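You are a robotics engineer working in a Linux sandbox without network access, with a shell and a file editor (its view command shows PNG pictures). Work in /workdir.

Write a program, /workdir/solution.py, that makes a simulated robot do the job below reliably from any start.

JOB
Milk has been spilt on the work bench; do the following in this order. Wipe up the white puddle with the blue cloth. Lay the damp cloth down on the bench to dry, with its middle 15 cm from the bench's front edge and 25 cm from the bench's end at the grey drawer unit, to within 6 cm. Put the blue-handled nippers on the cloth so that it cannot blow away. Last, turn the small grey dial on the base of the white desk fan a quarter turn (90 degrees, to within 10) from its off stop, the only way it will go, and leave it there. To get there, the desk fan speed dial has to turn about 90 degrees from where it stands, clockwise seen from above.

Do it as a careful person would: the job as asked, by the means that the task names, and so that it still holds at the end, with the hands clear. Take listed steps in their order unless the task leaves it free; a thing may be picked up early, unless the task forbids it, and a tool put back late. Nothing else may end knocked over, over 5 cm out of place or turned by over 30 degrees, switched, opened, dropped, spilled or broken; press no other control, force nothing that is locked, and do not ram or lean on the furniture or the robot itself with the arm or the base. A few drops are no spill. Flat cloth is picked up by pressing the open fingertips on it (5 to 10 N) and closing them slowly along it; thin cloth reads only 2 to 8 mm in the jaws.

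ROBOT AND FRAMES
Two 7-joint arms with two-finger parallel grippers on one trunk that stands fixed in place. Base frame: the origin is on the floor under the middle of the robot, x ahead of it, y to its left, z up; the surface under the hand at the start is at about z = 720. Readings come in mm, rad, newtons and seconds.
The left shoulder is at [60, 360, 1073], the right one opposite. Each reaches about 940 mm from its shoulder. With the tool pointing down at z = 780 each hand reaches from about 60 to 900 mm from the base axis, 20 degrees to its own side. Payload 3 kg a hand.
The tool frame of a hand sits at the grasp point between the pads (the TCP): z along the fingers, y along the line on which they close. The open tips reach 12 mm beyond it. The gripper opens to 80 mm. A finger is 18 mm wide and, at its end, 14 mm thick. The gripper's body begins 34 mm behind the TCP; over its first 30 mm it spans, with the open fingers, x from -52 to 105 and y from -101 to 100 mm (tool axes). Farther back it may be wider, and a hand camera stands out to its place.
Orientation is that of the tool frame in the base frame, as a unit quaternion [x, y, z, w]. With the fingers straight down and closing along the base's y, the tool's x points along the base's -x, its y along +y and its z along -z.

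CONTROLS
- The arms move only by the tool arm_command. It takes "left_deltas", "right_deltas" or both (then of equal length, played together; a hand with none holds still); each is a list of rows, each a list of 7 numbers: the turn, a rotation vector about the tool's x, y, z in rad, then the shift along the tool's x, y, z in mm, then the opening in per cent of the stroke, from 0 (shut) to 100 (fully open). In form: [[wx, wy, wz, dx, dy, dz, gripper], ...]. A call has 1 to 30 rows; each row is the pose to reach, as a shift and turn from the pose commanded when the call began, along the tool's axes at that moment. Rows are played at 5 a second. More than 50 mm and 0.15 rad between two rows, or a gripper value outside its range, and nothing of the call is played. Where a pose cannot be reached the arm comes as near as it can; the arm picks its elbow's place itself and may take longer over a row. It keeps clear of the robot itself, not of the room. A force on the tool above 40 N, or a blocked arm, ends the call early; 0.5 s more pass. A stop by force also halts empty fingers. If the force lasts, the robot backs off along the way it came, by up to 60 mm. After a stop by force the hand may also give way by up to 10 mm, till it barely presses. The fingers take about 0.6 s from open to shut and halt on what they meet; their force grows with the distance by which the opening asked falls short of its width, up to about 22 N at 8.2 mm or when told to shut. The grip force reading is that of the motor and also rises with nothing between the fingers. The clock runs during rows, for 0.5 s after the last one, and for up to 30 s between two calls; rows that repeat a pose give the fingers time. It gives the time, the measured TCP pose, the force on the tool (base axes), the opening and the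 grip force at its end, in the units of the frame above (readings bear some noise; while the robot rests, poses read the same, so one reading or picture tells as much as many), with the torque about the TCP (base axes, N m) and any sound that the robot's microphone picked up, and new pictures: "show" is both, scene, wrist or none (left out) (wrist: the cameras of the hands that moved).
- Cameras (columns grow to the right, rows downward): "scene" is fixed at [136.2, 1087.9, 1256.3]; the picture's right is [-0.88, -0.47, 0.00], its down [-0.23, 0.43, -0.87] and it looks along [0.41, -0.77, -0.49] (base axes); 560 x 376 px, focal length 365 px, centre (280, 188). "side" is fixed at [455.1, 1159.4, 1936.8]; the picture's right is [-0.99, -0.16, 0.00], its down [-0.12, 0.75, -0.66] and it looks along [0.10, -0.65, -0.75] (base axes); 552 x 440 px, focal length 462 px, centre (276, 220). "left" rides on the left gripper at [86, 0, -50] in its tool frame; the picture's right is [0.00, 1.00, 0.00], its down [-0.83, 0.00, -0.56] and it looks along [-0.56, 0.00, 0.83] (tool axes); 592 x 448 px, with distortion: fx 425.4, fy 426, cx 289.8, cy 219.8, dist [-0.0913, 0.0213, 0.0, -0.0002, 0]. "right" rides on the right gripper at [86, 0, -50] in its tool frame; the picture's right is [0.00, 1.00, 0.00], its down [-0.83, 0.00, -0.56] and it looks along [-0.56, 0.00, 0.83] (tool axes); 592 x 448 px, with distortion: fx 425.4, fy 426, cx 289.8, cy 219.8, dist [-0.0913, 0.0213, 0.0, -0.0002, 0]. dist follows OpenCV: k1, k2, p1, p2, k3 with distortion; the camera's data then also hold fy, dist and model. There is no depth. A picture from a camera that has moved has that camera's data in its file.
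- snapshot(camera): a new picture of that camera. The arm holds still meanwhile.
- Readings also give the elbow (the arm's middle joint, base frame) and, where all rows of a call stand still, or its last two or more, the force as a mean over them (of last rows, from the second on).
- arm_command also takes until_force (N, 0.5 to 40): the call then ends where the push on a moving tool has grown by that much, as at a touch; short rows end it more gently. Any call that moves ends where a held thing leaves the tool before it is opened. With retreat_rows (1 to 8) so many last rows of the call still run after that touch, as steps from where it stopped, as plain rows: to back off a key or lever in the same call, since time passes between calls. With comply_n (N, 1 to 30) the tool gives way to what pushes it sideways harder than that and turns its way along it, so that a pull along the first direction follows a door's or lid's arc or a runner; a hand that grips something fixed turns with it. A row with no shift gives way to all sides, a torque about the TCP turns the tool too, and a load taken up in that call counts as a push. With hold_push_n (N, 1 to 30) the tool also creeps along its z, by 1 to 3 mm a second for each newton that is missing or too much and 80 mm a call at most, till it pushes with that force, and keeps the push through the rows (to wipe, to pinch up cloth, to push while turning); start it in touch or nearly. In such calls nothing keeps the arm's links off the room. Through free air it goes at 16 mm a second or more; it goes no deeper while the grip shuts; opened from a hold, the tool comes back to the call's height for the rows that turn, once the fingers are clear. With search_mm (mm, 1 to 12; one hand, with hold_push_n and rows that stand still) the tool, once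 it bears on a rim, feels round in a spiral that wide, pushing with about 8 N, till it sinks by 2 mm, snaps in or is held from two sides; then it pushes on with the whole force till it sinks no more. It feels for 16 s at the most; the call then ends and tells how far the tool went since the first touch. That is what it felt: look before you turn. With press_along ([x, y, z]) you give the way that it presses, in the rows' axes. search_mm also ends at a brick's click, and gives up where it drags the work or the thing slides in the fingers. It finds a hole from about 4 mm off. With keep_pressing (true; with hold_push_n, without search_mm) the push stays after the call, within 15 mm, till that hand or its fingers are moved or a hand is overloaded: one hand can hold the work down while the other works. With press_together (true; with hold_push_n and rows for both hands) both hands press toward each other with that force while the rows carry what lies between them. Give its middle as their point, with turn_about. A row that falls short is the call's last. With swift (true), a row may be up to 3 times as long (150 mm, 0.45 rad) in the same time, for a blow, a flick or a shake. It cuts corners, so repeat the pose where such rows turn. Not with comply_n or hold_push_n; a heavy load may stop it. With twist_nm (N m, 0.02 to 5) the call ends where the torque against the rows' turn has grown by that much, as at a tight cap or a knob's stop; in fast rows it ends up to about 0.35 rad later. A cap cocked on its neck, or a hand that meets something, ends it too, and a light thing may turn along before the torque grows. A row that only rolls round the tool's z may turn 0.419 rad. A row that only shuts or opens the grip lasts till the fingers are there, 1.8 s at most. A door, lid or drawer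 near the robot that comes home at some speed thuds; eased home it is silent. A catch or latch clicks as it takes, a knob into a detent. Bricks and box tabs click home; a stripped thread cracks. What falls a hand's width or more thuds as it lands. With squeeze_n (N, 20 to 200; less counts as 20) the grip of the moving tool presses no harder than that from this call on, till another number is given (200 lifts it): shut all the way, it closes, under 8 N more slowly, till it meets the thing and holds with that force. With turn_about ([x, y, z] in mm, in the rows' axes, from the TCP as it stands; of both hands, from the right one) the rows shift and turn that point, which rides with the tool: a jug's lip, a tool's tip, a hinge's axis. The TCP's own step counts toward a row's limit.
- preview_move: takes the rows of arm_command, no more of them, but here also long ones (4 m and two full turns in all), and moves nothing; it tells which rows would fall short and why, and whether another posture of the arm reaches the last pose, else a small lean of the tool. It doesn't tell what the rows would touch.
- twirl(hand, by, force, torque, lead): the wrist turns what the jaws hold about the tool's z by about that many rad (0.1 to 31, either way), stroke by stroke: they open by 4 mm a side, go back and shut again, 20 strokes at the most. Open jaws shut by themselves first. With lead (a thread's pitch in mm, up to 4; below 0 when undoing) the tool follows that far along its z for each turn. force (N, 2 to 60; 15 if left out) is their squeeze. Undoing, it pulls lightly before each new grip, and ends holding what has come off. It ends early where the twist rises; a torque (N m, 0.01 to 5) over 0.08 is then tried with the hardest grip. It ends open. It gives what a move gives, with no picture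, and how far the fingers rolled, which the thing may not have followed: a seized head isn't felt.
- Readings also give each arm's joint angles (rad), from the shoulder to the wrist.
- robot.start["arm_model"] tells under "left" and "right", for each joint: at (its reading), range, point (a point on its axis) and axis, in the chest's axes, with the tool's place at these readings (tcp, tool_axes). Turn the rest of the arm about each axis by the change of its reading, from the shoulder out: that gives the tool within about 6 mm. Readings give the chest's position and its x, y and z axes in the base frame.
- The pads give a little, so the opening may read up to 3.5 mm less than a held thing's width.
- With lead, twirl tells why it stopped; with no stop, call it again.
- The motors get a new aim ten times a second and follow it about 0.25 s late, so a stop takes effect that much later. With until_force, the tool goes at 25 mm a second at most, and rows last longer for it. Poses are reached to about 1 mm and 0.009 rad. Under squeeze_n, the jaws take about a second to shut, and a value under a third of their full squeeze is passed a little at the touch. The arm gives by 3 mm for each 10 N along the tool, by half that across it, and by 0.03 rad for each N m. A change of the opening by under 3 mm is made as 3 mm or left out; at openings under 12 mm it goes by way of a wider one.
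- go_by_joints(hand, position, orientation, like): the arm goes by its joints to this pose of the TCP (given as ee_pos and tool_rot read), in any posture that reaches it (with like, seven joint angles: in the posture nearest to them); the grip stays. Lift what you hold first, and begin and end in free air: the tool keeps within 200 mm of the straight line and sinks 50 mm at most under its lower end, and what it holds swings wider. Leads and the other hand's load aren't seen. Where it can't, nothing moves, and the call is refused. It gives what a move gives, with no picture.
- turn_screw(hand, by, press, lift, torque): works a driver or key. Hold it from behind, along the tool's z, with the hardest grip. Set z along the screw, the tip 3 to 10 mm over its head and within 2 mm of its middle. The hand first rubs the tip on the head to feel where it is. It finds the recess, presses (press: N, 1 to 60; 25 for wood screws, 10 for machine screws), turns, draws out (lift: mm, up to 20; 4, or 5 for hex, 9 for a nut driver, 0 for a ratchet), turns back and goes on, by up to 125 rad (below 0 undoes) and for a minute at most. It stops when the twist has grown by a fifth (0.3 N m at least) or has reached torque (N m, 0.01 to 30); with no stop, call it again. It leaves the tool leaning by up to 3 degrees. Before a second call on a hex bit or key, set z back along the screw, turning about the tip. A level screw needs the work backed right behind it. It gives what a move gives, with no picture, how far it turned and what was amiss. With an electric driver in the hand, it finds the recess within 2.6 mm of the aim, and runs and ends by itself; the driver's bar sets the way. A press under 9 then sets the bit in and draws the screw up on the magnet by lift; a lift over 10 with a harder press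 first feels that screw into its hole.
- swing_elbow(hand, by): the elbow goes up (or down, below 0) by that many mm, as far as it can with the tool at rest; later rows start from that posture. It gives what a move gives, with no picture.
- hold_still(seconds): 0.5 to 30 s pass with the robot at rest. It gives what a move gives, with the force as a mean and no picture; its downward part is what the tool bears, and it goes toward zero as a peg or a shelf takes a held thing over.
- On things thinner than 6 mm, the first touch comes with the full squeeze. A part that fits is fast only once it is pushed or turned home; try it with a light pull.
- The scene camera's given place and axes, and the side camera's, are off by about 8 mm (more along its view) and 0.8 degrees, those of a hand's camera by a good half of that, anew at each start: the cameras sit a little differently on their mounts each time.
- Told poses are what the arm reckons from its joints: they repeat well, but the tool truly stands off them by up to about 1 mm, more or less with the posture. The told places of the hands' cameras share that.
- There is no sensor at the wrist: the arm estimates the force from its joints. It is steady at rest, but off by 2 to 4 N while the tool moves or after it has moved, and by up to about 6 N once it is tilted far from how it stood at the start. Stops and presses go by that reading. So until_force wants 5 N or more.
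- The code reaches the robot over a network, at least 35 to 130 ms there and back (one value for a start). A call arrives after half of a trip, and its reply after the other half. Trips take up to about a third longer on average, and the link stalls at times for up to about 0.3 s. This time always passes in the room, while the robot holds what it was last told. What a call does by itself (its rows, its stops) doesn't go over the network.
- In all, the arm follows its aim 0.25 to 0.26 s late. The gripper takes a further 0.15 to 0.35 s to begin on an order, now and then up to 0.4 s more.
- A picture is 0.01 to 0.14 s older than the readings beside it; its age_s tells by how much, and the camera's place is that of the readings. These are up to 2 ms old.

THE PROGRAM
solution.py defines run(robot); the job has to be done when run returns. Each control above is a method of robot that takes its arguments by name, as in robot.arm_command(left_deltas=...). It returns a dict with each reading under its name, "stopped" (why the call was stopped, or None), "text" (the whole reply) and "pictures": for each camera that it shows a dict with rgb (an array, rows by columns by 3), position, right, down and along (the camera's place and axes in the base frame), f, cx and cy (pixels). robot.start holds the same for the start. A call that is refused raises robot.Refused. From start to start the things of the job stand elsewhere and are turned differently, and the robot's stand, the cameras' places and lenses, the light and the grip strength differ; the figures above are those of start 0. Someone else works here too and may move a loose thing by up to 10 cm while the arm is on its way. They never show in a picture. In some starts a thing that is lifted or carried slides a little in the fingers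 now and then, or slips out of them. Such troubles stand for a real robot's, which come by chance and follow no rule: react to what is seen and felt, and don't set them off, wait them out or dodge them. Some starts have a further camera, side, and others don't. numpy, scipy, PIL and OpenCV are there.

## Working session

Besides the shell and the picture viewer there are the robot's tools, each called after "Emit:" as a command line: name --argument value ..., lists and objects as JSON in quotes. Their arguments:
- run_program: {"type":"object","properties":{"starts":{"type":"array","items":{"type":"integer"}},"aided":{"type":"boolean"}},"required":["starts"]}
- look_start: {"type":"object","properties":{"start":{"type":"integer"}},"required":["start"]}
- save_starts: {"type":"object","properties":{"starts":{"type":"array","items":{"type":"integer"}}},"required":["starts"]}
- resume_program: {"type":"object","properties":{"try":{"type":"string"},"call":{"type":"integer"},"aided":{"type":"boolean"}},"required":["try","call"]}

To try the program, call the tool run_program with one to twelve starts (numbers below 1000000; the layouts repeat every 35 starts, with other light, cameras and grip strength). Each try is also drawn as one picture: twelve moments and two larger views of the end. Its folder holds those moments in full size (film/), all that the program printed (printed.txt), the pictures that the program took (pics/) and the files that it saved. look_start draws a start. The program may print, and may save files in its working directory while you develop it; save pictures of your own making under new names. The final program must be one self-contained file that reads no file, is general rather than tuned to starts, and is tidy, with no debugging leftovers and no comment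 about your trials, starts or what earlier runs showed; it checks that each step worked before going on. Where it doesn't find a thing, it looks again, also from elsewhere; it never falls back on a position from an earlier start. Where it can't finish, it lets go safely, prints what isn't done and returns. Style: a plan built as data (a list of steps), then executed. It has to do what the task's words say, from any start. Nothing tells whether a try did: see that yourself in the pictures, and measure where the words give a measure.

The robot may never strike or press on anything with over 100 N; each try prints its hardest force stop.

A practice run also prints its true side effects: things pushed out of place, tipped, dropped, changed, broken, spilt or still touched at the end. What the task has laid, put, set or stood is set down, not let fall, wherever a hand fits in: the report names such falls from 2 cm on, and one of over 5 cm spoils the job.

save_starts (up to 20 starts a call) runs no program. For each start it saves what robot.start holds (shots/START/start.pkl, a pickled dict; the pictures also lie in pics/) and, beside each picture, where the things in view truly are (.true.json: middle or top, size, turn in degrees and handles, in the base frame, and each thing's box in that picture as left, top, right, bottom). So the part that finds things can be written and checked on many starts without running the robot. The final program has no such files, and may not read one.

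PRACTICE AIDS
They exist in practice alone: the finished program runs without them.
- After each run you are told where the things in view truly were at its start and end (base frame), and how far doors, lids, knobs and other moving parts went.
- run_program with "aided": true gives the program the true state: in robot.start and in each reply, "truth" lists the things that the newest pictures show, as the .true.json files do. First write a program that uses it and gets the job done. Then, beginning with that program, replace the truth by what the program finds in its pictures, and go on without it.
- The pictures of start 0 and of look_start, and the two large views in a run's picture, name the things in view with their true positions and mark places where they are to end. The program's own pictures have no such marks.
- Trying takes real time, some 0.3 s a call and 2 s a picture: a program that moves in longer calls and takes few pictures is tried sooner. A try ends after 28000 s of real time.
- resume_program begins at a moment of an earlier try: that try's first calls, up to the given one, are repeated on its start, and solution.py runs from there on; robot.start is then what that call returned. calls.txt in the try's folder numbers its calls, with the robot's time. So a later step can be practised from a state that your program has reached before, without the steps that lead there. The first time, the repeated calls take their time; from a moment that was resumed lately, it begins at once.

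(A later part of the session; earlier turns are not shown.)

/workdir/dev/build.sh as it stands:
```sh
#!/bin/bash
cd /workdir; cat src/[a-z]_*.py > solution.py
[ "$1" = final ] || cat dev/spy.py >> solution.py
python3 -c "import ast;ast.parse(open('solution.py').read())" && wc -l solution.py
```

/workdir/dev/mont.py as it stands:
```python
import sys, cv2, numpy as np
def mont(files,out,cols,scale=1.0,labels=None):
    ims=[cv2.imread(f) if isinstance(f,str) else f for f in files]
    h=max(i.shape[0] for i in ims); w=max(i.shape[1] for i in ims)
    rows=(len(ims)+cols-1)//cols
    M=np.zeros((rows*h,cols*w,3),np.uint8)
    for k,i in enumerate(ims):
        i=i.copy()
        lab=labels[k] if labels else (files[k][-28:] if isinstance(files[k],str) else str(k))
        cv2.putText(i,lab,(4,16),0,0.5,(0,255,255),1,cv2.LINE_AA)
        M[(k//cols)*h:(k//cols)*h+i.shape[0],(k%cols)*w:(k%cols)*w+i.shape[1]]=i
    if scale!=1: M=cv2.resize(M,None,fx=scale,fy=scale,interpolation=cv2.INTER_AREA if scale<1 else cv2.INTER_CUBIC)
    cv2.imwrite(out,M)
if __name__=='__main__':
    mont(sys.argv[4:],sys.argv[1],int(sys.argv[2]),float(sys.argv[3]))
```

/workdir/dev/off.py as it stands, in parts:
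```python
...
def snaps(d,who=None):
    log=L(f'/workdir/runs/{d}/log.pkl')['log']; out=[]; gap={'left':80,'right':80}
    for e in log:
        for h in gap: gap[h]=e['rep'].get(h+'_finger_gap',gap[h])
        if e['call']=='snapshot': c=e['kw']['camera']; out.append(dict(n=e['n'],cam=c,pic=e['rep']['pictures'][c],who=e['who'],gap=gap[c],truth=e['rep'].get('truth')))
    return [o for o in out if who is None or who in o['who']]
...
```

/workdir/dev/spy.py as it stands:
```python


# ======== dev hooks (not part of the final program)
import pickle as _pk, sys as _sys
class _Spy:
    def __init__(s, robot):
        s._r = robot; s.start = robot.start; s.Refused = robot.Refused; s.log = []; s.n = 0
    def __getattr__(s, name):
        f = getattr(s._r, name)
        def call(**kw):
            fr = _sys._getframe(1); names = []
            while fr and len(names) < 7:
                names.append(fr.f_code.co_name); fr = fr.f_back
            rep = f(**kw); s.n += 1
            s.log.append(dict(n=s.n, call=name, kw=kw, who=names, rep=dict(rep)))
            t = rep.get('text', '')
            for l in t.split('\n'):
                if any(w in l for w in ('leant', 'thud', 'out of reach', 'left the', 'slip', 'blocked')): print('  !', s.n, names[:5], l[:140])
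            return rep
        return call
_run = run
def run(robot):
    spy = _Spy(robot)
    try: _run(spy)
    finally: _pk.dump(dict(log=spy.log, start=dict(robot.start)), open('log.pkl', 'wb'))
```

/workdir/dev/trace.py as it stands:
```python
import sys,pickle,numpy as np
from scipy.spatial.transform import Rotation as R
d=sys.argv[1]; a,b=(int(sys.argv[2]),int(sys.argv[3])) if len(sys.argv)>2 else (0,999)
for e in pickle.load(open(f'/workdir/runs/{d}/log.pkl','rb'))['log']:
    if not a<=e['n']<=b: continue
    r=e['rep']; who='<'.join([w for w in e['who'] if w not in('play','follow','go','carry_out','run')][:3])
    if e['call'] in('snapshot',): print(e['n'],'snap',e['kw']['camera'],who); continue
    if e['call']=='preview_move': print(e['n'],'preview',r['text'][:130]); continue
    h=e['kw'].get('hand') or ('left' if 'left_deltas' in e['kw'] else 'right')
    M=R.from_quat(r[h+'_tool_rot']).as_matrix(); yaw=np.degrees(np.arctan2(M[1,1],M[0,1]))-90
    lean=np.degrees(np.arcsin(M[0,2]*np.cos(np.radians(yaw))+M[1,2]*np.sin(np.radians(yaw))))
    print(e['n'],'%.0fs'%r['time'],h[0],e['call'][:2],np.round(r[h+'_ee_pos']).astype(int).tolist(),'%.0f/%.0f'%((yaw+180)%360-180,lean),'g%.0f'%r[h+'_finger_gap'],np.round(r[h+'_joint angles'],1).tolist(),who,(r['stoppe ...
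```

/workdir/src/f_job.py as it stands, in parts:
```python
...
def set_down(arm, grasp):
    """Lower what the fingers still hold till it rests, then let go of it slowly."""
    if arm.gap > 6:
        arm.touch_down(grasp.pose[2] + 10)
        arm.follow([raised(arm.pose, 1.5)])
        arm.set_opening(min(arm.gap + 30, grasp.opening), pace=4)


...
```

Emit:
run_program --starts '[130,113,123,133]'

```text
start 130: the program ran to its end; ended at 271 s after 151 calls; force stops 0; side effects: none; picture: runs/017_start130/film.png
truly, at the start (base frame, mm): microfibre cloth middle [502.0, 98.0, 723.0], its own corners [[403.0, 202.0, 725.0], [398.0, 5.0, 723.0], [596.0, -2.0, 723.0], [602.0, 195.0, 724.0]], 100% lying open; bare front of the bench top [325.0, -20.0, 720.0], turned -90.0 degrees; blue end nippers middle [355.0, -392.0, 725.0], turned -106.0 degrees; desk fan speed dial middle [785.0, -450.0, 767.0], turned to 0.0 degrees (shut 0.0, open 120.0); single runner middle [600.0, -80.0, 742.0], turned -90.0 degrees; single notch middle [555.0, -80.0, 726.0], turned -90.0 degrees; single runner middle [600.0, -125.0, 742.0], turned -70.0 degrees; spare end of the long tie wire middle [515.0, -79.0, 720.0], turned to 0.0 degrees (shut -130.0, open 130.0); handle of the blue end nippers middle [335.0, -388.0, 725.0], turned to 15.0 degrees (shut 0.0, open 15.0); spare end of the long tie wire middle [495.0, -79.0, 720.0], turned to 0.0 degrees (shut -130.0, open 130.0); spare end of the long tie wire middle [515.0, -96.0, 720.0], turned to -0.0 degrees (shut -130.0, open 130.0); single notch middle [555.0, -125.0, 726.0], turned -75.0 degrees; spare end of the long tie wire middle [495.0, -96.0, 720.0], turned to -0.0 degrees (shut -130.0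, open 130.0); spare end of the long tie wire middle [475.0, -79.0, 720.0], turned to 0.0 degrees (shut -130.0, open 130.0); spare end of the long tie wire middle [516.0, -114.0, 720.0], turned 91.0 degrees; spare end of the long tie wire middle [497.0, -246.0, 720.0], turned to 0.0 degrees (shut -130.0, open 130.0)
truly, at the end (base frame, mm): microfibre cloth middle [349.0, -348.0, 723.0], its own corners [[246.0, -248.0, 725.0], [248.0, -445.0, 723.0], [444.0, -446.0, 723.0], [445.0, -249.0, 724.0]], 100% lying open; bare front of the bench top [325.0, -20.0, 720.0], turned -90.0 degrees; blue end nippers middle [363.0, -350.0, 730.0], turned -107.0 degrees; desk fan speed dial middle [784.0, -448.0, 767.0], turned to 89.6 degrees (shut 0.0, open 120.0); handle of the blue end nippers middle [344.0, -345.0, 730.0], turned to 15.0 degrees (shut 0.0, open 15.0); umbrella handle middle [637.0, 491.0, 732.0], turned -177.0 degrees
truly, parts that move: desk fan speed dial turns from 0 (shut) to 120 (open) degrees: 0 at the start, 0 to 89.6 on the way, 89.6 at the end; spare end of the long tie wire turns from -130 (shut) to 130 (open) degrees: 0 at the start, 0 to 0 on the way, 0 at the end; handle of the blue end nippers turns from 0 (shut) to 15 (open) degrees: 15 at the start, -0 to 15 on the way, 15 at the end; spare end of the long tie wire turns from -130 (shut) to 130 (open) degrees: 0 at the start, 0 to 0 on the way, 0 at the end; spare end of the long tie wire turns from -130 (shut) to 130 (open) degrees: -0 at the start, -0 to -0 on the way, -0 at the end; spare end of the long tie wire turns from -130 (shut) to 130 (open) degrees: -0 at the start, -0 to -0 on the way, -0 at the end; spare end of the long tie wire turns from -130 (shut) to 130 (open) degrees: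 0 at the start, 0 to 0 on the way, 0 at the end; spare end of the long tie wire turns from -130 (shut) to 130 (open) degrees: 0 at the start, 0 to 0 on the way, 0 at the end
  ! 29 ['play', 'set_opening', 'set_down', 'move_nippers', 'park_nippers'] heard: thud
  ! 111 ['play', 'set_opening', 'set_down', 'move_nippers', 'weigh_down_cloth'] heard: thud
The dial stands at 0 degrees.
The dial stands at 93 degrees.
All done.

start 113: the program ran to its end; ended at 298 s after 152 calls; force stops 0; side effects: none; picture: runs/017_start113/film.png
truly, at the start (base frame, mm): microfibre cloth middle [503.0, 198.0, 723.0], its own corners [[403.0, 301.0, 725.0], [398.0, 104.0, 723.0], [596.0, 98.0, 723.0], [602.0, 295.0, 724.0]], 100% lying open; bare front of the bench top [325.0, 80.0, 720.0], turned -90.0 degrees; blue end nippers middle [346.0, -178.0, 725.0], turned 15.0 degrees; desk fan speed dial middle [785.0, -350.0, 767.0], turned to 0.0 degrees (shut 0.0, open 120.0); handle of the blue end nippers middle [352.0, -196.0, 725.0], turned to 15.0 degrees (shut 0.0, open 15.0); spare end of the long tie wire middle [477.0, -146.0, 720.0], turned to 0.0 degrees (shut -130.0, open 130.0); spare end of the long tie wire middle [517.0, -146.0, 720.0], turned to 0.0 degrees (shut -130.0, open 130.0); desk fan vanes middle [813.0, -350.0, 985.0], turned to 0.0 degrees (shut 0.0, open 180.0); spare end of the long tie wire middle [477.0, -111.0, 720.0], turned -89.0 degrees; spare end of the long tie wire middle [497.0, -111.0, 720.0], turned -89.0 degrees; single runner middle [600.0, 20.0, 742.0], turned -90.0 degrees; spare end of the long tie wire middle [517.0, -111.0, 720.0], turned -89.0 degrees; single notch middle [555.0, 20.0, 726.0], turned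 -90.0 degrees; spare end of the long tie wire middle [515.0, 21.0, 720.0], turned to 0.0 degrees (shut -130.0, open 130.0); spare end of the long tie wire middle [515.0, 4.0, 720.0], turned to -0.0 degrees (shut -130.0, open 130.0); green tub middle [670.0, -190.0, 753.0], turned -90.0 degrees
truly, at the end (base frame, mm): microfibre cloth middle [349.0, -250.0, 723.0], its own corners [[246.0, -150.0, 725.0], [248.0, -347.0, 723.0], [444.0, -347.0, 723.0], [444.0, -150.0, 724.0]], 100% lying open; bare front of the bench top [325.0, 80.0, 720.0], turned -90.0 degrees; blue end nippers middle [354.0, -240.0, 730.0], turned 31.0 degrees; desk fan speed dial middle [784.0, -351.0, 767.0], turned to 92.9 degrees (shut 0.0, open 120.0); handle of the blue end nippers middle [365.0, -256.0, 730.0], turned to 15.0 degrees (shut 0.0, open 15.0); umbrella handle middle [637.0, 590.0, 732.0], turned -177.0 degrees
truly, parts that move: desk fan speed dial turns from 0 (shut) to 120 (open) degrees: 0 at the start, 0 to 92.9 on the way, 92.9 at the end; handle of the blue end nippers turns from 0 (shut) to 15 (open) degrees: 15 at the start, -0 to 15 on the way, 15 at the end; spare end of the long tie wire turns from -130 (shut) to 130 (open) degrees: 0 at the start, 0 to 0 on the way, 0 at the end; spare end of the long tie wire turns from -130 (shut) to 130 (open) degrees: 0 at the start, 0 to 0 on the way, 0 at the end; desk fan vanes turns from 0 (shut) to 180 (open) degrees: 0 at the start, 0 to 33563.2 on the way, 33563.2 at the end; spare end of the long tie wire turns from -130 (shut) to 130 (open) degrees: 0 at the start, 0 to 0 on the way, 0 at the end; spare end of the long tie wire turns from -130 (shut) to 130 (open) degrees: -0 at the start, -0 to -0 on the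 way, -0 at the end; spare end of the long tie wire turns from -130 (shut) to 130 (open) degrees: 0 at the start, 0 to 0 on the way, 0 at the end
  ! 29 ['play', 'set_opening', 'set_down', 'move_nippers', 'park_nippers'] heard: thud
  ! 112 ['play', 'set_opening', 'set_down', 'move_nippers', 'weigh_down_cloth'] heard: thud
The dial stands at 0 degrees.
The dial stands at 92 degrees.
All done.

start 123: the program ran to its end; ended at 277 s after 156 calls; force stops 0; side effects: none; picture: runs/017_start123/film.png
truly, at the start (base frame, mm): microfibre cloth middle [553.0, 248.0, 723.0], its own corners [[453.0, 351.0, 725.0], [448.0, 154.0, 723.0], [646.0, 148.0, 723.0], [652.0, 345.0, 724.0]], 100% lying open; bare front of the bench top [375.0, 130.0, 720.0], turned -90.0 degrees; blue end nippers middle [340.0, -184.0, 725.0], turned -119.0 degrees; desk fan speed dial middle [835.0, -300.0, 767.0], turned to 0.0 degrees (shut 0.0, open 120.0); spare end of the long tie wire middle [565.0, 71.0, 720.0], turned to 0.0 degrees (shut -130.0, open 130.0); single notch middle [605.0, 70.0, 726.0], turned -90.0 degrees; spare end of the long tie wire middle [545.0, 54.0, 720.0], turned to -0.0 degrees (shut -130.0, open 130.0); spare end of the long tie wire middle [525.0, 54.0, 720.0], turned to -0.0 degrees (shut -130.0, open 130.0); spare end of the long tie wire middle [565.0, 54.0, 720.0], turned to -0.0 degrees (shut -130.0, open 130.0); single runner middle [650.0, 70.0, 742.0], turned -90.0 degrees; spare end of the long tie wire middle [546.0, 36.0, 720.0], turned 91.0 degrees; single notch middle [605.0, 25.0, 726.0], turned -75.0 degrees; single runner middle [650.0, 25.0, 742.0], turned -70.0 degrees; desk fan vanes middle [863.0, -300.0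, 985.0], turned to 0.0 degrees (shut 0.0, open 180.0); single notch middle [605.0, -20.0, 726.0], turned -60.0 degrees; single runner middle [650.0, -20.0, 742.0], turned -50.0 degrees
truly, at the end (base frame, mm): microfibre cloth middle [395.0, -206.0, 723.0], its own corners [[294.0, -105.0, 725.0], [294.0, -302.0, 723.0], [489.0, -305.0, 723.0], [492.0, -108.0, 724.0]], 100% lying open; bare front of the bench top [375.0, 130.0, 720.0], turned -90.0 degrees; blue end nippers middle [402.0, -208.0, 730.0], turned -118.0 degrees; desk fan speed dial middle [834.0, -300.0, 767.0], turned to 90.9 degrees (shut 0.0, open 120.0)
truly, parts that move: desk fan speed dial turns from 0 (shut) to 120 (open) degrees: 0 at the start, 0 to 91 on the way, 90.9 at the end; spare end of the long tie wire turns from -130 (shut) to 130 (open) degrees: 0 at the start, 0 to 0 on the way, 0 at the end; spare end of the long tie wire turns from -130 (shut) to 130 (open) degrees: -0 at the start, -0 to -0 on the way, -0 at the end; spare end of the long tie wire turns from -130 (shut) to 130 (open) degrees: -0 at the start, -0 to -0 on the way, -0 at the end; spare end of the long tie wire turns from -130 (shut) to 130 (open) degrees: -0 at the start, -0 to -0 on the way, -0 at the end; desk fan vanes turns from 0 (shut) to 180 (open) degrees: 0 at the start, 0 to 32551.5 on the way, 32551.5 at the end; spare end of the long tie wire turns from -130 (shut) to 130 (open) degrees: 0 at the start, 0 to 0 on the way, 0 at the end; spare end of the long tie wire turns from -130 (shut) to 130 (open) degrees: 0 at the start, 0 to 0 on the way, 0 at the end
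  ! 37 ['play', 'set_opening', 'set_down', 'move_nippers', 'park_nippers'] heard: thud
  ! 117 ['play', 'set_opening', 'set_down', 'move_nippers', 'weigh_down_cloth'] heard: thud
The dial stands at 0 degrees.
The dial stands at 94 degrees.
All done.

start 133: the program ran to its end; ended at 265 s after 153 calls; force stops 0; side effects: none; picture: runs/017_start133/film.png
truly, at the start (base frame, mm): microfibre cloth middle [552.0, 148.0, 723.0], its own corners [[453.0, 252.0, 725.0], [448.0, 55.0, 723.0], [646.0, 48.0, 723.0], [652.0, 245.0, 724.0]], 100% lying open; bare front of the bench top [375.0, 30.0, 720.0], turned -90.0 degrees; blue end nippers middle [388.0, -375.0, 725.0], turned 68.0 degrees; desk fan speed dial middle [835.0, -400.0, 767.0], turned to 0.0 degrees (shut 0.0, open 120.0); handle of the blue end nippers middle [407.0, -381.0, 725.0], turned to 15.0 degrees (shut 0.0, open 15.0)
truly, at the end (base frame, mm): microfibre cloth middle [399.0, -299.0, 723.0], its own corners [[296.0, -198.0, 725.0], [298.0, -396.0, 723.0], [494.0, -397.0, 723.0], [495.0, -199.0, 724.0]], 100% lying open; bare front of the bench top [375.0, 30.0, 720.0], turned -90.0 degrees; blue end nippers middle [394.0, -294.0, 730.0], turned 69.0 degrees; desk fan speed dial middle [835.0, -400.0, 767.0], turned to 90.9 degrees (shut 0.0, open 120.0); handle of the blue end nippers middle [413.0, -300.0, 730.0], turned to 15.0 degrees (shut 0.0, open 15.0)
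truly, parts that move: desk fan speed dial turns from 0 (shut) to 120 (open) degrees: 0 at the start, 0 to 90.9 on the way, 90.9 at the end; handle of the blue end nippers turns from 0 (shut) to 15 (open) degrees: 15 at the start, -0 to 15 on the way, 15 at the end; desk fan vanes turns from 0 (shut) to 180 (open) degrees: 0 at the start, 0 to 29061.3 on the way, 29061.3 at the end; parts scale tare button slides from 0 (shut) to 2 (open) mm: -0 at the start, -0 to -0 on the way, -0 at the end; spare end of the long tie wire turns from -130 (shut) to 130 (open) degrees: 0 at the start, 0 to 0 on the way, 0 at the end; spare end of the long tie wire turns from -130 (shut) to 130 (open) degrees: 0 at the start, 0 to 0 on the way, 0 at the end; spare end of the long tie wire turns from -130 (shut) to 130 (open) degrees: 0 at the start, 0 to 0 on the way, 0 at the end; spare end of the long tie wire turns from -130 (shut) to 130 (open) degrees: 0 at the start, 0 to 0 on the way, 0 at the end
  ! 30 ['play', 'set_opening', 'set_down', 'move_nippers', 'park_nippers'] heard: thud
  ! 113 ['play', 'set_opening', 'set_down', 'move_nippers', 'weigh_down_cloth'] heard: thud
The dial stands at 0 degrees.
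The dial stands at 93 degrees.
All done.
```

View /workdir/runs/017_start130/film.png

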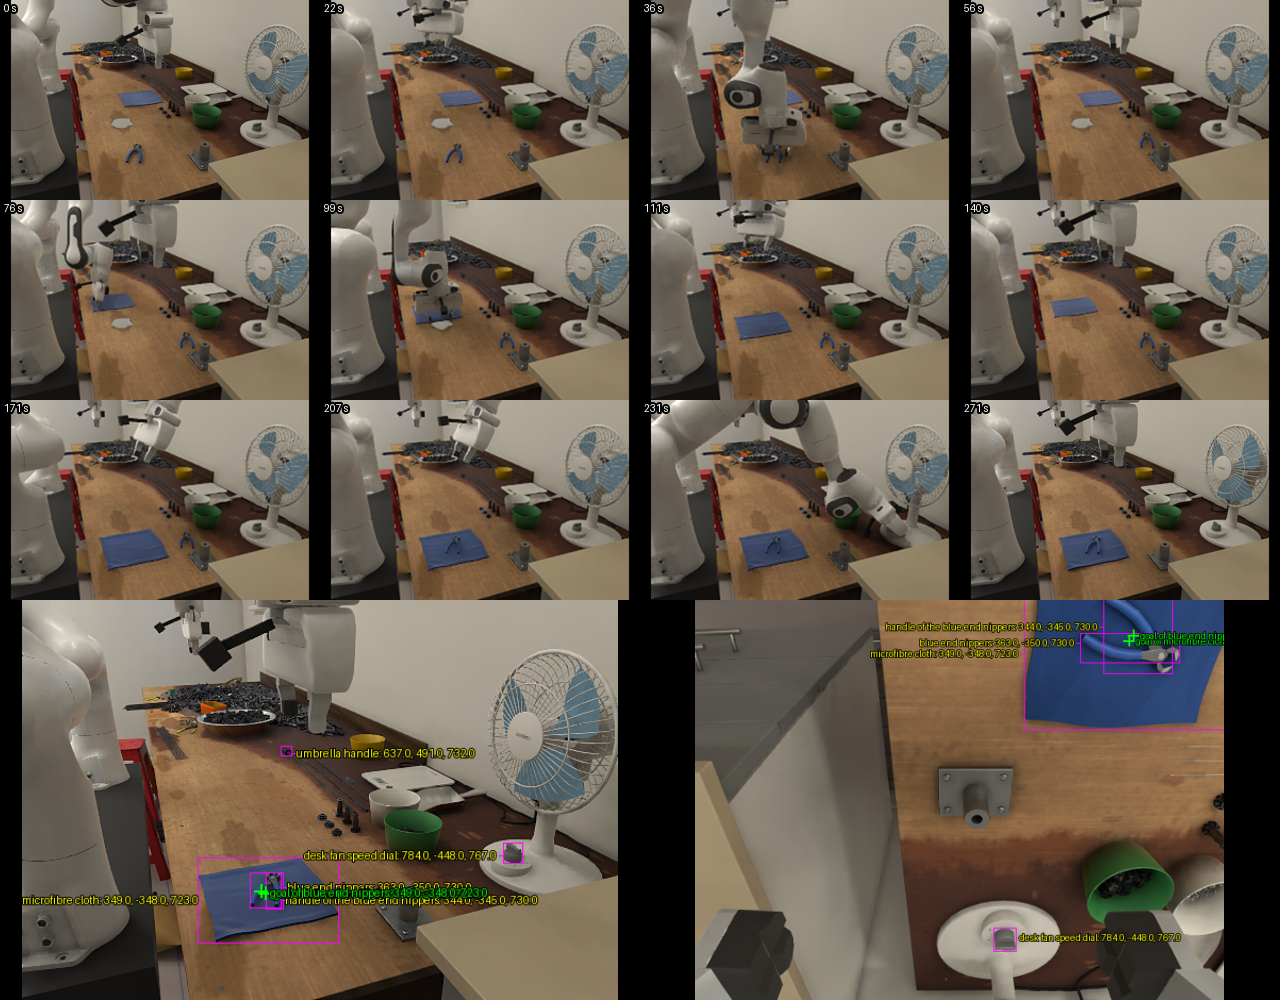

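```bash
cd /workdir && sed -i 's/grasp.opening), pace=4)/grasp.opening), pace=3.1)/' src/f_job.py && dev/build.sh
```

```text
1208 solution.py
```

Emit:
run_program --starts '[114,119,120,136,137,138]'

```text
start 114: the program ran to its end; ended at 247 s after 135 calls; force stops 0; side effects: none; picture: runs/018_start114/film.png
truly, at the start (base frame, mm): microfibre cloth middle [502.0, 298.0, 723.0], its own corners [[403.0, 402.0, 725.0], [398.0, 205.0, 723.0], [596.0, 198.0, 723.0], [602.0, 395.0, 724.0]], 100% lying open; bare front of the bench top [325.0, 180.0, 720.0], turned -90.0 degrees; blue end nippers middle [627.0, -273.0, 725.0], turned -86.0 degrees; desk fan speed dial middle [785.0, -250.0, 767.0], turned to 0.0 degrees (shut 0.0, open 120.0); handle of the blue end nippers middle [608.0, -276.0, 725.0], turned to 15.0 degrees (shut 0.0, open 15.0); desk fan vanes middle [813.0, -250.0, 985.0], turned to 0.0 degrees (shut 0.0, open 180.0); single runner middle [600.0, 120.0, 742.0], turned -90.0 degrees; white tub middle [700.0, 40.0, 753.0], turned -90.0 degrees; parts scale tare button middle [784.0, 215.0, 739.0], slid to -0.0 (shut 0.0, open 2.0); single runner middle [600.0, 75.0, 742.0], turned -70.0 degrees; single notch middle [555.0, 120.0, 726.0], turned -90.0 degrees; single runner middle [600.0, 30.0, 742.0], turned -50.0 degrees; single notch middle [555.0, 75.0, 726.0], turned -75.0 degrees; spare end of the long tie wire middle [497.0, -46.0, 720.0], turned to 0.0 degrees (shut -130.0, open 130.0); single notch middle [555.0, 30.0, 726.0], turned -60.0 degrees; green tub middle [670.0, -90.0, 753.0], turned -90.0 degrees
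truly, at the end (base frame, mm): microfibre cloth middle [344.0, -154.0, 723.0], its own corners [[242.0, -54.0, 725.0], [244.0, -251.0, 723.0], [439.0, -251.0, 723.0], [440.0, -54.0, 724.0]], 100% lying open; bare front of the bench top [325.0, 180.0, 720.0], turned -90.0 degrees; blue end nippers middle [352.0, -153.0, 730.0], turned -86.0 degrees; desk fan speed dial middle [784.0, -249.0, 767.0], turned to 90.1 degrees (shut 0.0, open 120.0); hand brush middle [560.0, -820.0, 929.0], turned -90.0 degrees
truly, parts that move: desk fan speed dial turns from 0 (shut) to 120 (open) degrees: 0 at the start, 0 to 90.1 on the way, 90.1 at the end; handle of the blue end nippers turns from 0 (shut) to 15 (open) degrees: 15 at the start, -0 to 15 on the way, 15 at the end; desk fan vanes turns from 0 (shut) to 180 (open) degrees: 0 at the start, 0 to 29315.5 on the way, 29315.5 at the end; parts scale tare button slides from 0 (shut) to 2 (open) mm: -0 at the start, -0 to -0 on the way, -0 at the end; spare end of the long tie wire turns from -130 (shut) to 130 (open) degrees: 0 at the start, 0 to 0 on the way, 0 at the end; spare end of the long tie wire turns from -130 (shut) to 130 (open) degrees: 0 at the start, 0 to 0 on the way, 0 at the end; spare end of the long tie wire turns from -130 (shut) to 130 (open) degrees: 0 at the start, 0 to 0 on the way, 0 at the end; spare end of the long tie wire turns from -130 (shut) to 130 (open) degrees: 0 at the start, 0 to 0 on the way, 0 at the end
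  ! 95 ['play', 'set_opening', 'set_down', 'move_nippers', 'weigh_down_cloth'] heard: thud
The dial stands at 0 degrees.
The dial stands at 91 degrees.
All done.

start 119: the program ran to its end; ended at 267 s after 142 calls; force stops 0; side effects: none; picture: runs/018_start119/film.png
truly, at the start (base frame, mm): microfibre cloth middle [502.0, 198.0, 723.0], its own corners [[403.0, 302.0, 725.0], [398.0, 105.0, 723.0], [596.0, 98.0, 723.0], [602.0, 295.0, 724.0]], 100% lying open; bare front of the bench top [325.0, 80.0, 720.0], turned -90.0 degrees; blue end nippers middle [669.0, -345.0, 725.0], turned 147.0 degrees; desk fan speed dial middle [785.0, -350.0, 767.0], turned to 0.0 degrees (shut 0.0, open 120.0); desk fan vanes middle [813.0, -350.0, 985.0], turned to 0.0 degrees (shut 0.0, open 180.0); single runner middle [600.0, 20.0, 742.0], turned -90.0 degrees; single notch middle [555.0, 20.0, 726.0], turned -90.0 degrees; single runner middle [600.0, -25.0, 742.0], turned -70.0 degrees; single notch middle [555.0, -25.0, 726.0], turned -75.0 degrees; single runner middle [600.0, -70.0, 742.0], turned -50.0 degrees; white tub middle [700.0, -60.0, 753.0], turned -90.0 degrees; single notch middle [555.0, -70.0, 726.0], turned -60.0 degrees; parts scale tare button middle [784.0, 115.0, 739.0], slid to -0.0 (shut 0.0, open 2.0); handle of the blue end nippers middle [678.0, -327.0, 725.0], turned to 15.0 degrees (shut 0.0, open 15.0); shaft with a handle middle [638.0, 300.0, 728.0], turned -177.0 degrees; umbrella shaft middle [672.0, 300.0, 724.0], turned 0.0 degrees
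truly, at the end (base frame, mm): microfibre cloth middle [352.0, -249.0, 723.0], its own corners [[250.0, -148.0, 725.0], [251.0, -345.0, 723.0], [447.0, -347.0, 723.0], [449.0, -150.0, 724.0]], 100% lying open; bare front of the bench top [325.0, 80.0, 720.0], turned -90.0 degrees; blue end nippers middle [364.0, -246.0, 730.0], turned 137.0 degrees; desk fan speed dial middle [784.0, -348.0, 767.0], turned to 89.8 degrees (shut 0.0, open 120.0); umbrella handle middle [637.0, 591.0, 732.0], turned -177.0 degrees
truly, parts that move: desk fan speed dial turns from 0 (shut) to 120 (open) degrees: 0 at the start, 0 to 90 on the way, 89.8 at the end; desk fan vanes turns from 0 (shut) to 180 (open) degrees: 0 at the start, 0 to 30881.6 on the way, 30881.6 at the end; parts scale tare button slides from 0 (shut) to 2 (open) mm: -0 at the start, -0 to -0 on the way, -0 at the end; handle of the blue end nippers turns from 0 (shut) to 15 (open) degrees: 15 at the start, -0 to 15 on the way, 15 at the end; spare end of the long tie wire turns from -130 (shut) to 130 (open) degrees: 0 at the start, 0 to 0 on the way, 0 at the end; spare end of the long tie wire turns from -130 (shut) to 130 (open) degrees: 0 at the start, 0 to 0 on the way, 0 at the end; spare end of the long tie wire turns from -130 (shut) to 130 (open) degrees: 0 at the start, 0 to 0 on the way, 0 at the end; spare end of the long tie wire turns from -130 (shut) to 130 (open) degrees: 0 at the start, 0 to 0 on the way, 0 at the end
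The dial stands at 0 degrees.
The dial stands at 91 degrees.
All done.

start 120: the program ran to its end; ended at 252 s after 136 calls; force stops 0; side effects: none; picture: runs/018_start120/film.png
truly, at the start (base frame, mm): microfibre cloth middle [503.0, 248.0, 723.0], its own corners [[403.0, 351.0, 725.0], [398.0, 154.0, 723.0], [596.0, 148.0, 723.0], [602.0, 345.0, 724.0]], 100% lying open; bare front of the bench top [325.0, 130.0, 720.0], turned -90.0 degrees; blue end nippers middle [667.0, -306.0, 725.0], turned 69.0 degrees; desk fan speed dial middle [785.0, -300.0, 767.0], turned to 0.0 degrees (shut 0.0, open 120.0); single runner middle [600.0, 70.0, 742.0], turned -90.0 degrees; single runner middle [600.0, 25.0, 742.0], turned -70.0 degrees; single notch middle [555.0, 70.0, 726.0], turned -90.0 degrees; single notch middle [555.0, 25.0, 726.0], turned -75.0 degrees; spare end of the long tie wire middle [515.0, 71.0, 720.0], turned to 0.0 degrees (shut -130.0, open 130.0); spare end of the long tie wire middle [515.0, 54.0, 720.0], turned to -0.0 degrees (shut -130.0, open 130.0); single runner middle [600.0, -20.0, 742.0], turned -50.0 degrees; spare end of the long tie wire middle [516.0, 36.0, 720.0], turned 91.0 degrees; single notch middle [555.0, -20.0, 726.0], turned -60.0 degrees; white tub middle [700.0, -10.0, 753.0], turned -90.0 degrees; desk fan vanes middle [813.0, -300.0, 985.0], turned to 0.0 degrees (shut 0.0, open 180.0); spare end of the long tie wire middle [517.0, -61.0, 720.0], turned -89.0 degrees
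truly, at the end (base frame, mm): microfibre cloth middle [353.0, -197.0, 723.0], its own corners [[251.0, -96.0, 725.0], [252.0, -293.0, 723.0], [447.0, -295.0, 723.0], [449.0, -97.0, 724.0]], 100% lying open; bare front of the bench top [325.0, 130.0, 720.0], turned -90.0 degrees; blue end nippers middle [385.0, -174.0, 730.0], turned 69.0 degrees; desk fan speed dial middle [785.0, -300.0, 767.0], turned to 90.5 degrees (shut 0.0, open 120.0); hand brush middle [560.0, -870.0, 929.0], turned -90.0 degrees; umbrella handle middle [637.0, 640.0, 732.0], turned -177.0 degrees
truly, parts that move: desk fan speed dial turns from 0 (shut) to 120 (open) degrees: 0 at the start, 0 to 90.5 on the way, 90.5 at the end; spare end of the long tie wire turns from -130 (shut) to 130 (open) degrees: 0 at the start, 0 to 0 on the way, 0 at the end; spare end of the long tie wire turns from -130 (shut) to 130 (open) degrees: -0 at the start, -0 to -0 on the way, -0 at the end; desk fan vanes turns from 0 (shut) to 180 (open) degrees: 0 at the start, 0 to 33613.4 on the way, 33613.4 at the end; handle of the blue end nippers turns from 0 (shut) to 15 (open) degrees: 15 at the start, -0 to 15 on the way, 15 at the end; spare end of the long tie wire turns from -130 (shut) to 130 (open) degrees: 0 at the start, 0 to 0 on the way, 0 at the end; spare end of the long tie wire turns from -130 (shut) to 130 (open) degrees: 0 at the start, 0 to 0 on the way, 0 at the end; spare end of the long tie wire turns from -130 (shut) to 130 (open) degrees: 0 at the start, 0 to 0 on the way, 0 at the end
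  ! 97 ['play', 'set_opening', 'set_down', 'move_nippers', 'weigh_down_cloth'] heard: thud
The dial stands at 0 degrees.
The dial stands at 92 degrees.
All done.

start 136: the program ran to its end; ended at 252 s after 136 calls; force stops 0; side effects: none; picture: runs/018_start136/film.png
truly, at the start (base frame, mm): microfibre cloth middle [553.0, 248.0, 723.0], its own corners [[453.0, 351.0, 725.0], [448.0, 154.0, 723.0], [646.0, 148.0, 723.0], [652.0, 345.0, 724.0]], 100% lying open; bare front of the bench top [375.0, 130.0, 720.0], turned -90.0 degrees; blue end nippers middle [698.0, -369.0, 725.0], turned 25.0 degrees; desk fan speed dial middle [835.0, -300.0, 767.0], turned to 0.0 degrees (shut 0.0, open 120.0); single runner middle [650.0, 70.0, 742.0], turned -90.0 degrees; single notch middle [605.0, 70.0, 726.0], turned -90.0 degrees; single runner middle [650.0, 25.0, 742.0], turned -70.0 degrees; single notch middle [605.0, 25.0, 726.0], turned -75.0 degrees; parts scale tare button middle [834.0, 165.0, 739.0], slid to -0.0 (shut 0.0, open 2.0); single runner middle [650.0, -20.0, 742.0], turned -50.0 degrees; white tub middle [750.0, -10.0, 753.0], turned -90.0 degrees; shaft with a handle middle [688.0, 350.0, 728.0], turned -177.0 degrees; single notch middle [605.0, -20.0, 726.0], turned -60.0 degrees; umbrella shaft middle [723.0, 350.0, 724.0], turned 0.0 degrees; umbrella shaft middle [757.0, 350.0, 724.0], turned 0.0 degrees; handle of the blue end nippers middle [708.0, -386.0, 725.0], turned to 15.0 degrees (shut 0.0, open 15.0)
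truly, at the end (base frame, mm): microfibre cloth middle [392.0, -204.0, 723.0], its own corners [[289.0, -104.0, 725.0], [291.0, -302.0, 723.0], [487.0, -302.0, 723.0], [487.0, -104.0, 724.0]], 100% lying open; bare front of the bench top [375.0, 130.0, 720.0], turned -90.0 degrees; blue end nippers middle [408.0, -189.0, 730.0], turned 24.0 degrees; desk fan speed dial middle [834.0, -299.0, 767.0], turned to 90.9 degrees (shut 0.0, open 120.0)
truly, parts that move: desk fan speed dial turns from 0 (shut) to 120 (open) degrees: 0 at the start, 0 to 90.9 on the way, 90.9 at the end; parts scale tare button slides from 0 (shut) to 2 (open) mm: -0 at the start, -0 to -0 on the way, -0 at the end; handle of the blue end nippers turns from 0 (shut) to 15 (open) degrees: 15 at the start, -0 to 15 on the way, 15 at the end; desk fan vanes turns from 0 (shut) to 180 (open) degrees: 0 at the start, 0 to 31338 on the way, 31338 at the end; spare end of the long tie wire turns from -130 (shut) to 130 (open) degrees: 0 at the start, 0 to 0 on the way, 0 at the end; spare end of the long tie wire turns from -130 (shut) to 130 (open) degrees: 0 at the start, 0 to 0 on the way, 0 at the end; spare end of the long tie wire turns from -130 (shut) to 130 (open) degrees: 0 at the start, 0 to 0 on the way, 0 at the end; spare end of the long tie wire turns from -130 (shut) to 130 (open) degrees: 0 at the start, 0 to 0 on the way, 0 at the end
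  ! 97 ['play', 'set_opening', 'set_down', 'move_nippers', 'weigh_down_cloth'] heard: thud
The dial stands at 0 degrees.
The dial stands at 94 degrees.
All done.

start 137: the program ran to its end; ended at 263 s after 138 calls; force stops 0; side effects: none; picture: runs/018_start137/film.png
truly, at the start (base frame, mm): microfibre cloth middle [553.0, 248.0, 723.0], its own corners [[453.0, 351.0, 725.0], [448.0, 154.0, 723.0], [646.0, 148.0, 723.0], [652.0, 345.0, 724.0]], 100% lying open; bare front of the bench top [375.0, 130.0, 720.0], turned -90.0 degrees; blue end nippers middle [720.0, -356.0, 725.0], turned -60.0 degrees; desk fan speed dial middle [835.0, -300.0, 767.0], turned to 0.0 degrees (shut 0.0, open 120.0); desk fan vanes middle [863.0, -300.0, 985.0], turned to 0.0 degrees (shut 0.0, open 180.0); spare end of the long tie wire middle [526.0, 36.0, 720.0], turned 91.0 degrees; spare end of the long tie wire middle [565.0, 71.0, 720.0], turned to 0.0 degrees (shut -130.0, open 130.0); single notch middle [605.0, 70.0, 726.0], turned -90.0 degrees; single notch middle [605.0, 25.0, 726.0], turned -75.0 degrees; single runner middle [650.0, 70.0, 742.0], turned -90.0 degrees; spare end of the long tie wire middle [527.0, -61.0, 720.0], turned -89.0 degrees; single notch middle [605.0, -20.0, 726.0], turned -60.0 degrees; single runner middle [650.0, 25.0, 742.0], turned -70.0 degrees; spare end of the long tie wire middle [547.0, -61.0, 720.0], turned -89.0 degrees; spare end of the long tie wire middle [527.0, -79.0, 720.0], turned to 0.0 degrees (shut -130.0, open 130.0); spare end of the long tie wire middle [567.0, -61.0, 720.0], turned -89.0 degrees
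truly, at the end (base frame, mm): microfibre cloth middle [399.0, -196.0, 723.0], its own corners [[296.0, -96.0, 725.0], [298.0, -293.0, 723.0], [494.0, -294.0, 723.0], [495.0, -96.0, 724.0]], 100% lying open; bare front of the bench top [375.0, 130.0, 720.0], turned -90.0 degrees; blue end nippers middle [407.0, -199.0, 730.0], turned -80.0 degrees; desk fan speed dial middle [833.0, -301.0, 767.0], turned to 90.5 degrees (shut 0.0, open 120.0)
truly, parts that move: desk fan speed dial turns from 0 (shut) to 120 (open) degrees: 0 at the start, 0 to 90.5 on the way, 90.5 at the end; desk fan vanes turns from 0 (shut) to 180 (open) degrees: 0 at the start, 0 to 31793.6 on the way, 31793.6 at the end; spare end of the long tie wire turns from -130 (shut) to 130 (open) degrees: 0 at the start, 0 to 0 on the way, 0 at the end; spare end of the long tie wire turns from -130 (shut) to 130 (open) degrees: 0 at the start, 0 to 0 on the way, 0 at the end; handle of the blue end nippers turns from 0 (shut) to 15 (open) degrees: 15 at the start, -0 to 15 on the way, 15 at the end; spare end of the long tie wire turns from -130 (shut) to 130 (open) degrees: 0 at the start, 0 to 0 on the way, 0 at the end; spare end of the long tie wire turns from -130 (shut) to 130 (open) degrees: 0 at the start, 0 to 0 on the way, 0 at the end; spare end of the long tie wire turns from -130 (shut) to 130 (open) degrees: 0 at the start, 0 to 0 on the way, 0 at the end
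  ! 99 ['play', 'set_opening', 'set_down', 'move_nippers', 'weigh_down_cloth'] heard: thud
The dial stands at 0 degrees.
The dial stands at 93 degrees.
All done.

start 138: the program ran to its end; ended at 243 s after 134 calls; force stops 0; side effects: none; picture: runs/018_start138/film.png
truly, at the start (base frame, mm): microfibre cloth middle [552.0, 148.0, 723.0], its own corners [[453.0, 252.0, 725.0], [448.0, 55.0, 723.0], [646.0, 48.0, 723.0], [652.0, 245.0, 724.0]], 100% lying open; bare front of the bench top [375.0, 30.0, 720.0], turned -90.0 degrees; blue end nippers middle [728.0, -381.0, 725.0], turned -72.0 degrees; desk fan speed dial middle [835.0, -400.0, 767.0], turned to 0.0 degrees (shut 0.0, open 120.0); spare end of the long tie wire middle [527.0, -196.0, 720.0], turned to 0.0 degrees (shut -130.0, open 130.0); spare end of the long tie wire middle [547.0, -196.0, 720.0], turned to 0.0 degrees (shut -130.0, open 130.0); shaft with a handle middle [688.0, 250.0, 728.0], turned -177.0 degrees; umbrella shaft middle [722.0, 250.0, 724.0], turned 0.0 degrees; umbrella shaft middle [756.0, 250.0, 724.0], turned 0.0 degrees; parts scale tare button middle [834.0, 65.0, 739.0], slid to -0.0 (shut 0.0, open 2.0); single runner middle [650.0, -30.0, 742.0], turned -90.0 degrees; single notch middle [605.0, -30.0, 726.0], turned -90.0 degrees; handle of the blue end nippers middle [710.0, -389.0, 725.0], turned to 15.0 degrees (shut 0.0, open 15.0); single runner middle [650.0, -75.0, 742.0], turned -70.0 degrees; green tub middle [720.0, -240.0, 753.0], turned -90.0 degrees; single notch middle [605.0, -120.0, 726.0], turned -60.0 degrees
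truly, at the end (base frame, mm): microfibre cloth middle [398.0, -299.0, 723.0], its own corners [[296.0, -199.0, 725.0], [298.0, -396.0, 723.0], [494.0, -396.0, 723.0], [494.0, -199.0, 724.0]], 100% lying open; bare front of the bench top [375.0, 30.0, 720.0], turned -90.0 degrees; blue end nippers middle [411.0, -297.0, 730.0], turned -46.0 degrees; desk fan speed dial middle [834.0, -401.0, 767.0], turned to 91.6 degrees (shut 0.0, open 120.0); handle of the blue end nippers middle [398.0, -312.0, 730.0], turned to 15.0 degrees (shut 0.0, open 15.0)
truly, parts that move: desk fan speed dial turns from 0 (shut) to 120 (open) degrees: 0 at the start, 0 to 91.6 on the way, 91.6 at the end; spare end of the long tie wire turns from -130 (shut) to 130 (open) degrees: 0 at the start, 0 to 0 on the way, 0 at the end; spare end of the long tie wire turns from -130 (shut) to 130 (open) degrees: 0 at the start, 0 to 0 on the way, 0 at the end; parts scale tare button slides from 0 (shut) to 2 (open) mm: -0 at the start, -0 to -0 on the way, -0 at the end; handle of the blue end nippers turns from 0 (shut) to 15 (open) degrees: 15 at the start, -0 to 15 on the way, 15 at the end; desk fan vanes turns from 0 (shut) to 180 (open) degrees: 0 at the start, 0 to 31135.6 on the way, 31135.6 at the end; spare end of the long tie wire turns from -130 (shut) to 130 (open) degrees: 0 at the start, 0 to 0 on the way, 0 at the end; spare end of the long tie wire turns from -130 (shut) to 130 (open) degrees: 0 at the start, 0 to 0 on the way, 0 at the end
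  ! 95 ['play', 'set_opening', 'set_down', 'move_nippers', 'weigh_down_cloth'] heard: thud
The dial stands at 0 degrees.
The dial stands at 92 degrees.
All done.
```

```bash
cd /workdir && python3 dev/trace.py 018_start120 82 104 | cut -c1-150; python3 - <<'E'
exec(open('/workdir/dev/off.py').read())
S=snaps('018_start120'); ims=[o['pic']['rgb'][:,:,::-1] for o in S if 80<o['n']<104]
print([(o['n'],o['who'][1:4]) for o in S if 80<o['n']<104])
cv2.imwrite('view/d.png',cv2.resize(np.hstack(ims[1:4]),None,fx=0.8,fy=0.8))
E
```

```text
82 145s r ar [359, -192, 1042] 30/-21 g80 [0.5, -0.4, 0.0, 2.5, 0.0, 1.4, -0.0] view_from<look_at<look_at 
83 snap right view<view_from<look_at
84 147s r ar [566, -319, 1065] 5/-4 g80 [0.3, -0.1, -0.2, 2.2, -0.0, 1.1, 0.0] view_from<look_at<seek 
85 snap right view<view_from<look_at
86 preview every row is in reach
87 154s r ar [656, -344, 814] 51/0 g52 [0.2, 0.6, -0.2, 2.0, 0.2, 0.6, -1.0] move_nippers<weigh_down_cloth 
88 snap right view<move_nippers<weigh_down_cloth
89 155s r ar [656, -344, 752] 51/-0 g52 [0.2, 0.7, -0.1, 2.0, 0.2, 0.5, -1.0] move_nippers<weigh_down_cloth 
90 158s r ar [656, -344, 732] 51/0 g52 [0.2, 0.7, -0.1, 2.0, 0.2, 0.4, -1.0] touch_down<move_nippers<weigh_down_cloth stopped in row
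91 159s r ar [656, -345, 733] 51/-0 g52 [0.2, 0.7, -0.1, 2.0, 0.2, 0.4, -1.0] move_nippers<weigh_down_cloth 
92 167s r ar [656, -345, 733] 51/-0 g23 [0.2, 0.7, -0.1, 2.0, 0.2, 0.4, -1.0] set_opening<move_nippers<weigh_down_cloth 
93 169s r ar [656, -345, 814] 51/-0 g23 [0.2, 0.5, -0.2, 2.0, 0.2, 0.6, -1.0] move_nippers<weigh_down_cloth 
94 175s r ar [371, -215, 815] 51/0 g23 [0.5, 0.1, -0.1, 2.9, 0.1, 0.2, -0.5] move_nippers<weigh_down_cloth 
95 181s r ar [372, -214, 738] 51/0 g23 [0.4, 0.4, 0.0, 2.8, 0.1, -0.1, -0.5] touch_down<set_down<move_nippers stopped in row
96 182s r ar [372, -214, 738] 51/0 g23 [0.4, 0.4, 0.0, 2.8, 0.1, -0.1, -0.5] set_down<move_nippers<weigh_down_cloth 
97 185s r ar [372, -214, 738] 51/0 g52 [0.4, 0.4, 0.0, 2.8, 0.1, -0.1, -0.5] set_opening<set_down<move_nippers 
98 186s r ar [371, -215, 779] 51/0 g52 [0.5, 0.2, -0.0, 2.9, 0.1, 0.1, -0.5] withdraw<move_nippers<weigh_down_cloth 
99 188s r ar [371, -214, 980] 51/0 g80 [0.5, -0.5, -0.1, 2.8, -0.1, 0.8, -0.4] withdraw<move_nippers<weigh_down_cloth 
100 190s r ar [360, -193, 1042] 29/-21 g80 [0.5, -0.4, 0.0, 2.5, 0.0, 1.4, -0.0] view_from<look_at<look_at 
101 snap right view<view_from<look_at
102 190s r ar [367, -192, 1049] 29/-16 g80 [0.5, -0.4, 0.0, 2.5, 0.0, 1.3, -0.0] view_from<look_at<seek 
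103 snap right view<view_from<look_at
104 193s r ar [683, -356, 902] 29/14 g80 [0.2, 0.4, -0.2, 2.1, 0.4, 0.5, -0.8] view_from<dial_is_turned 
[(81, ['view_from', 'look_at', 'look_at']), (83, ['view_from', 'look_at', 'look_at']), (85, ['view_from', 'look_at', 'seek']), (88, ['move_nippers', 'weigh_down_cloth', 'carry_out']), (101, ['view_from', 'look_at', 'look_at']), (103, ['view_from', 'look_at', 'seek'])]
```

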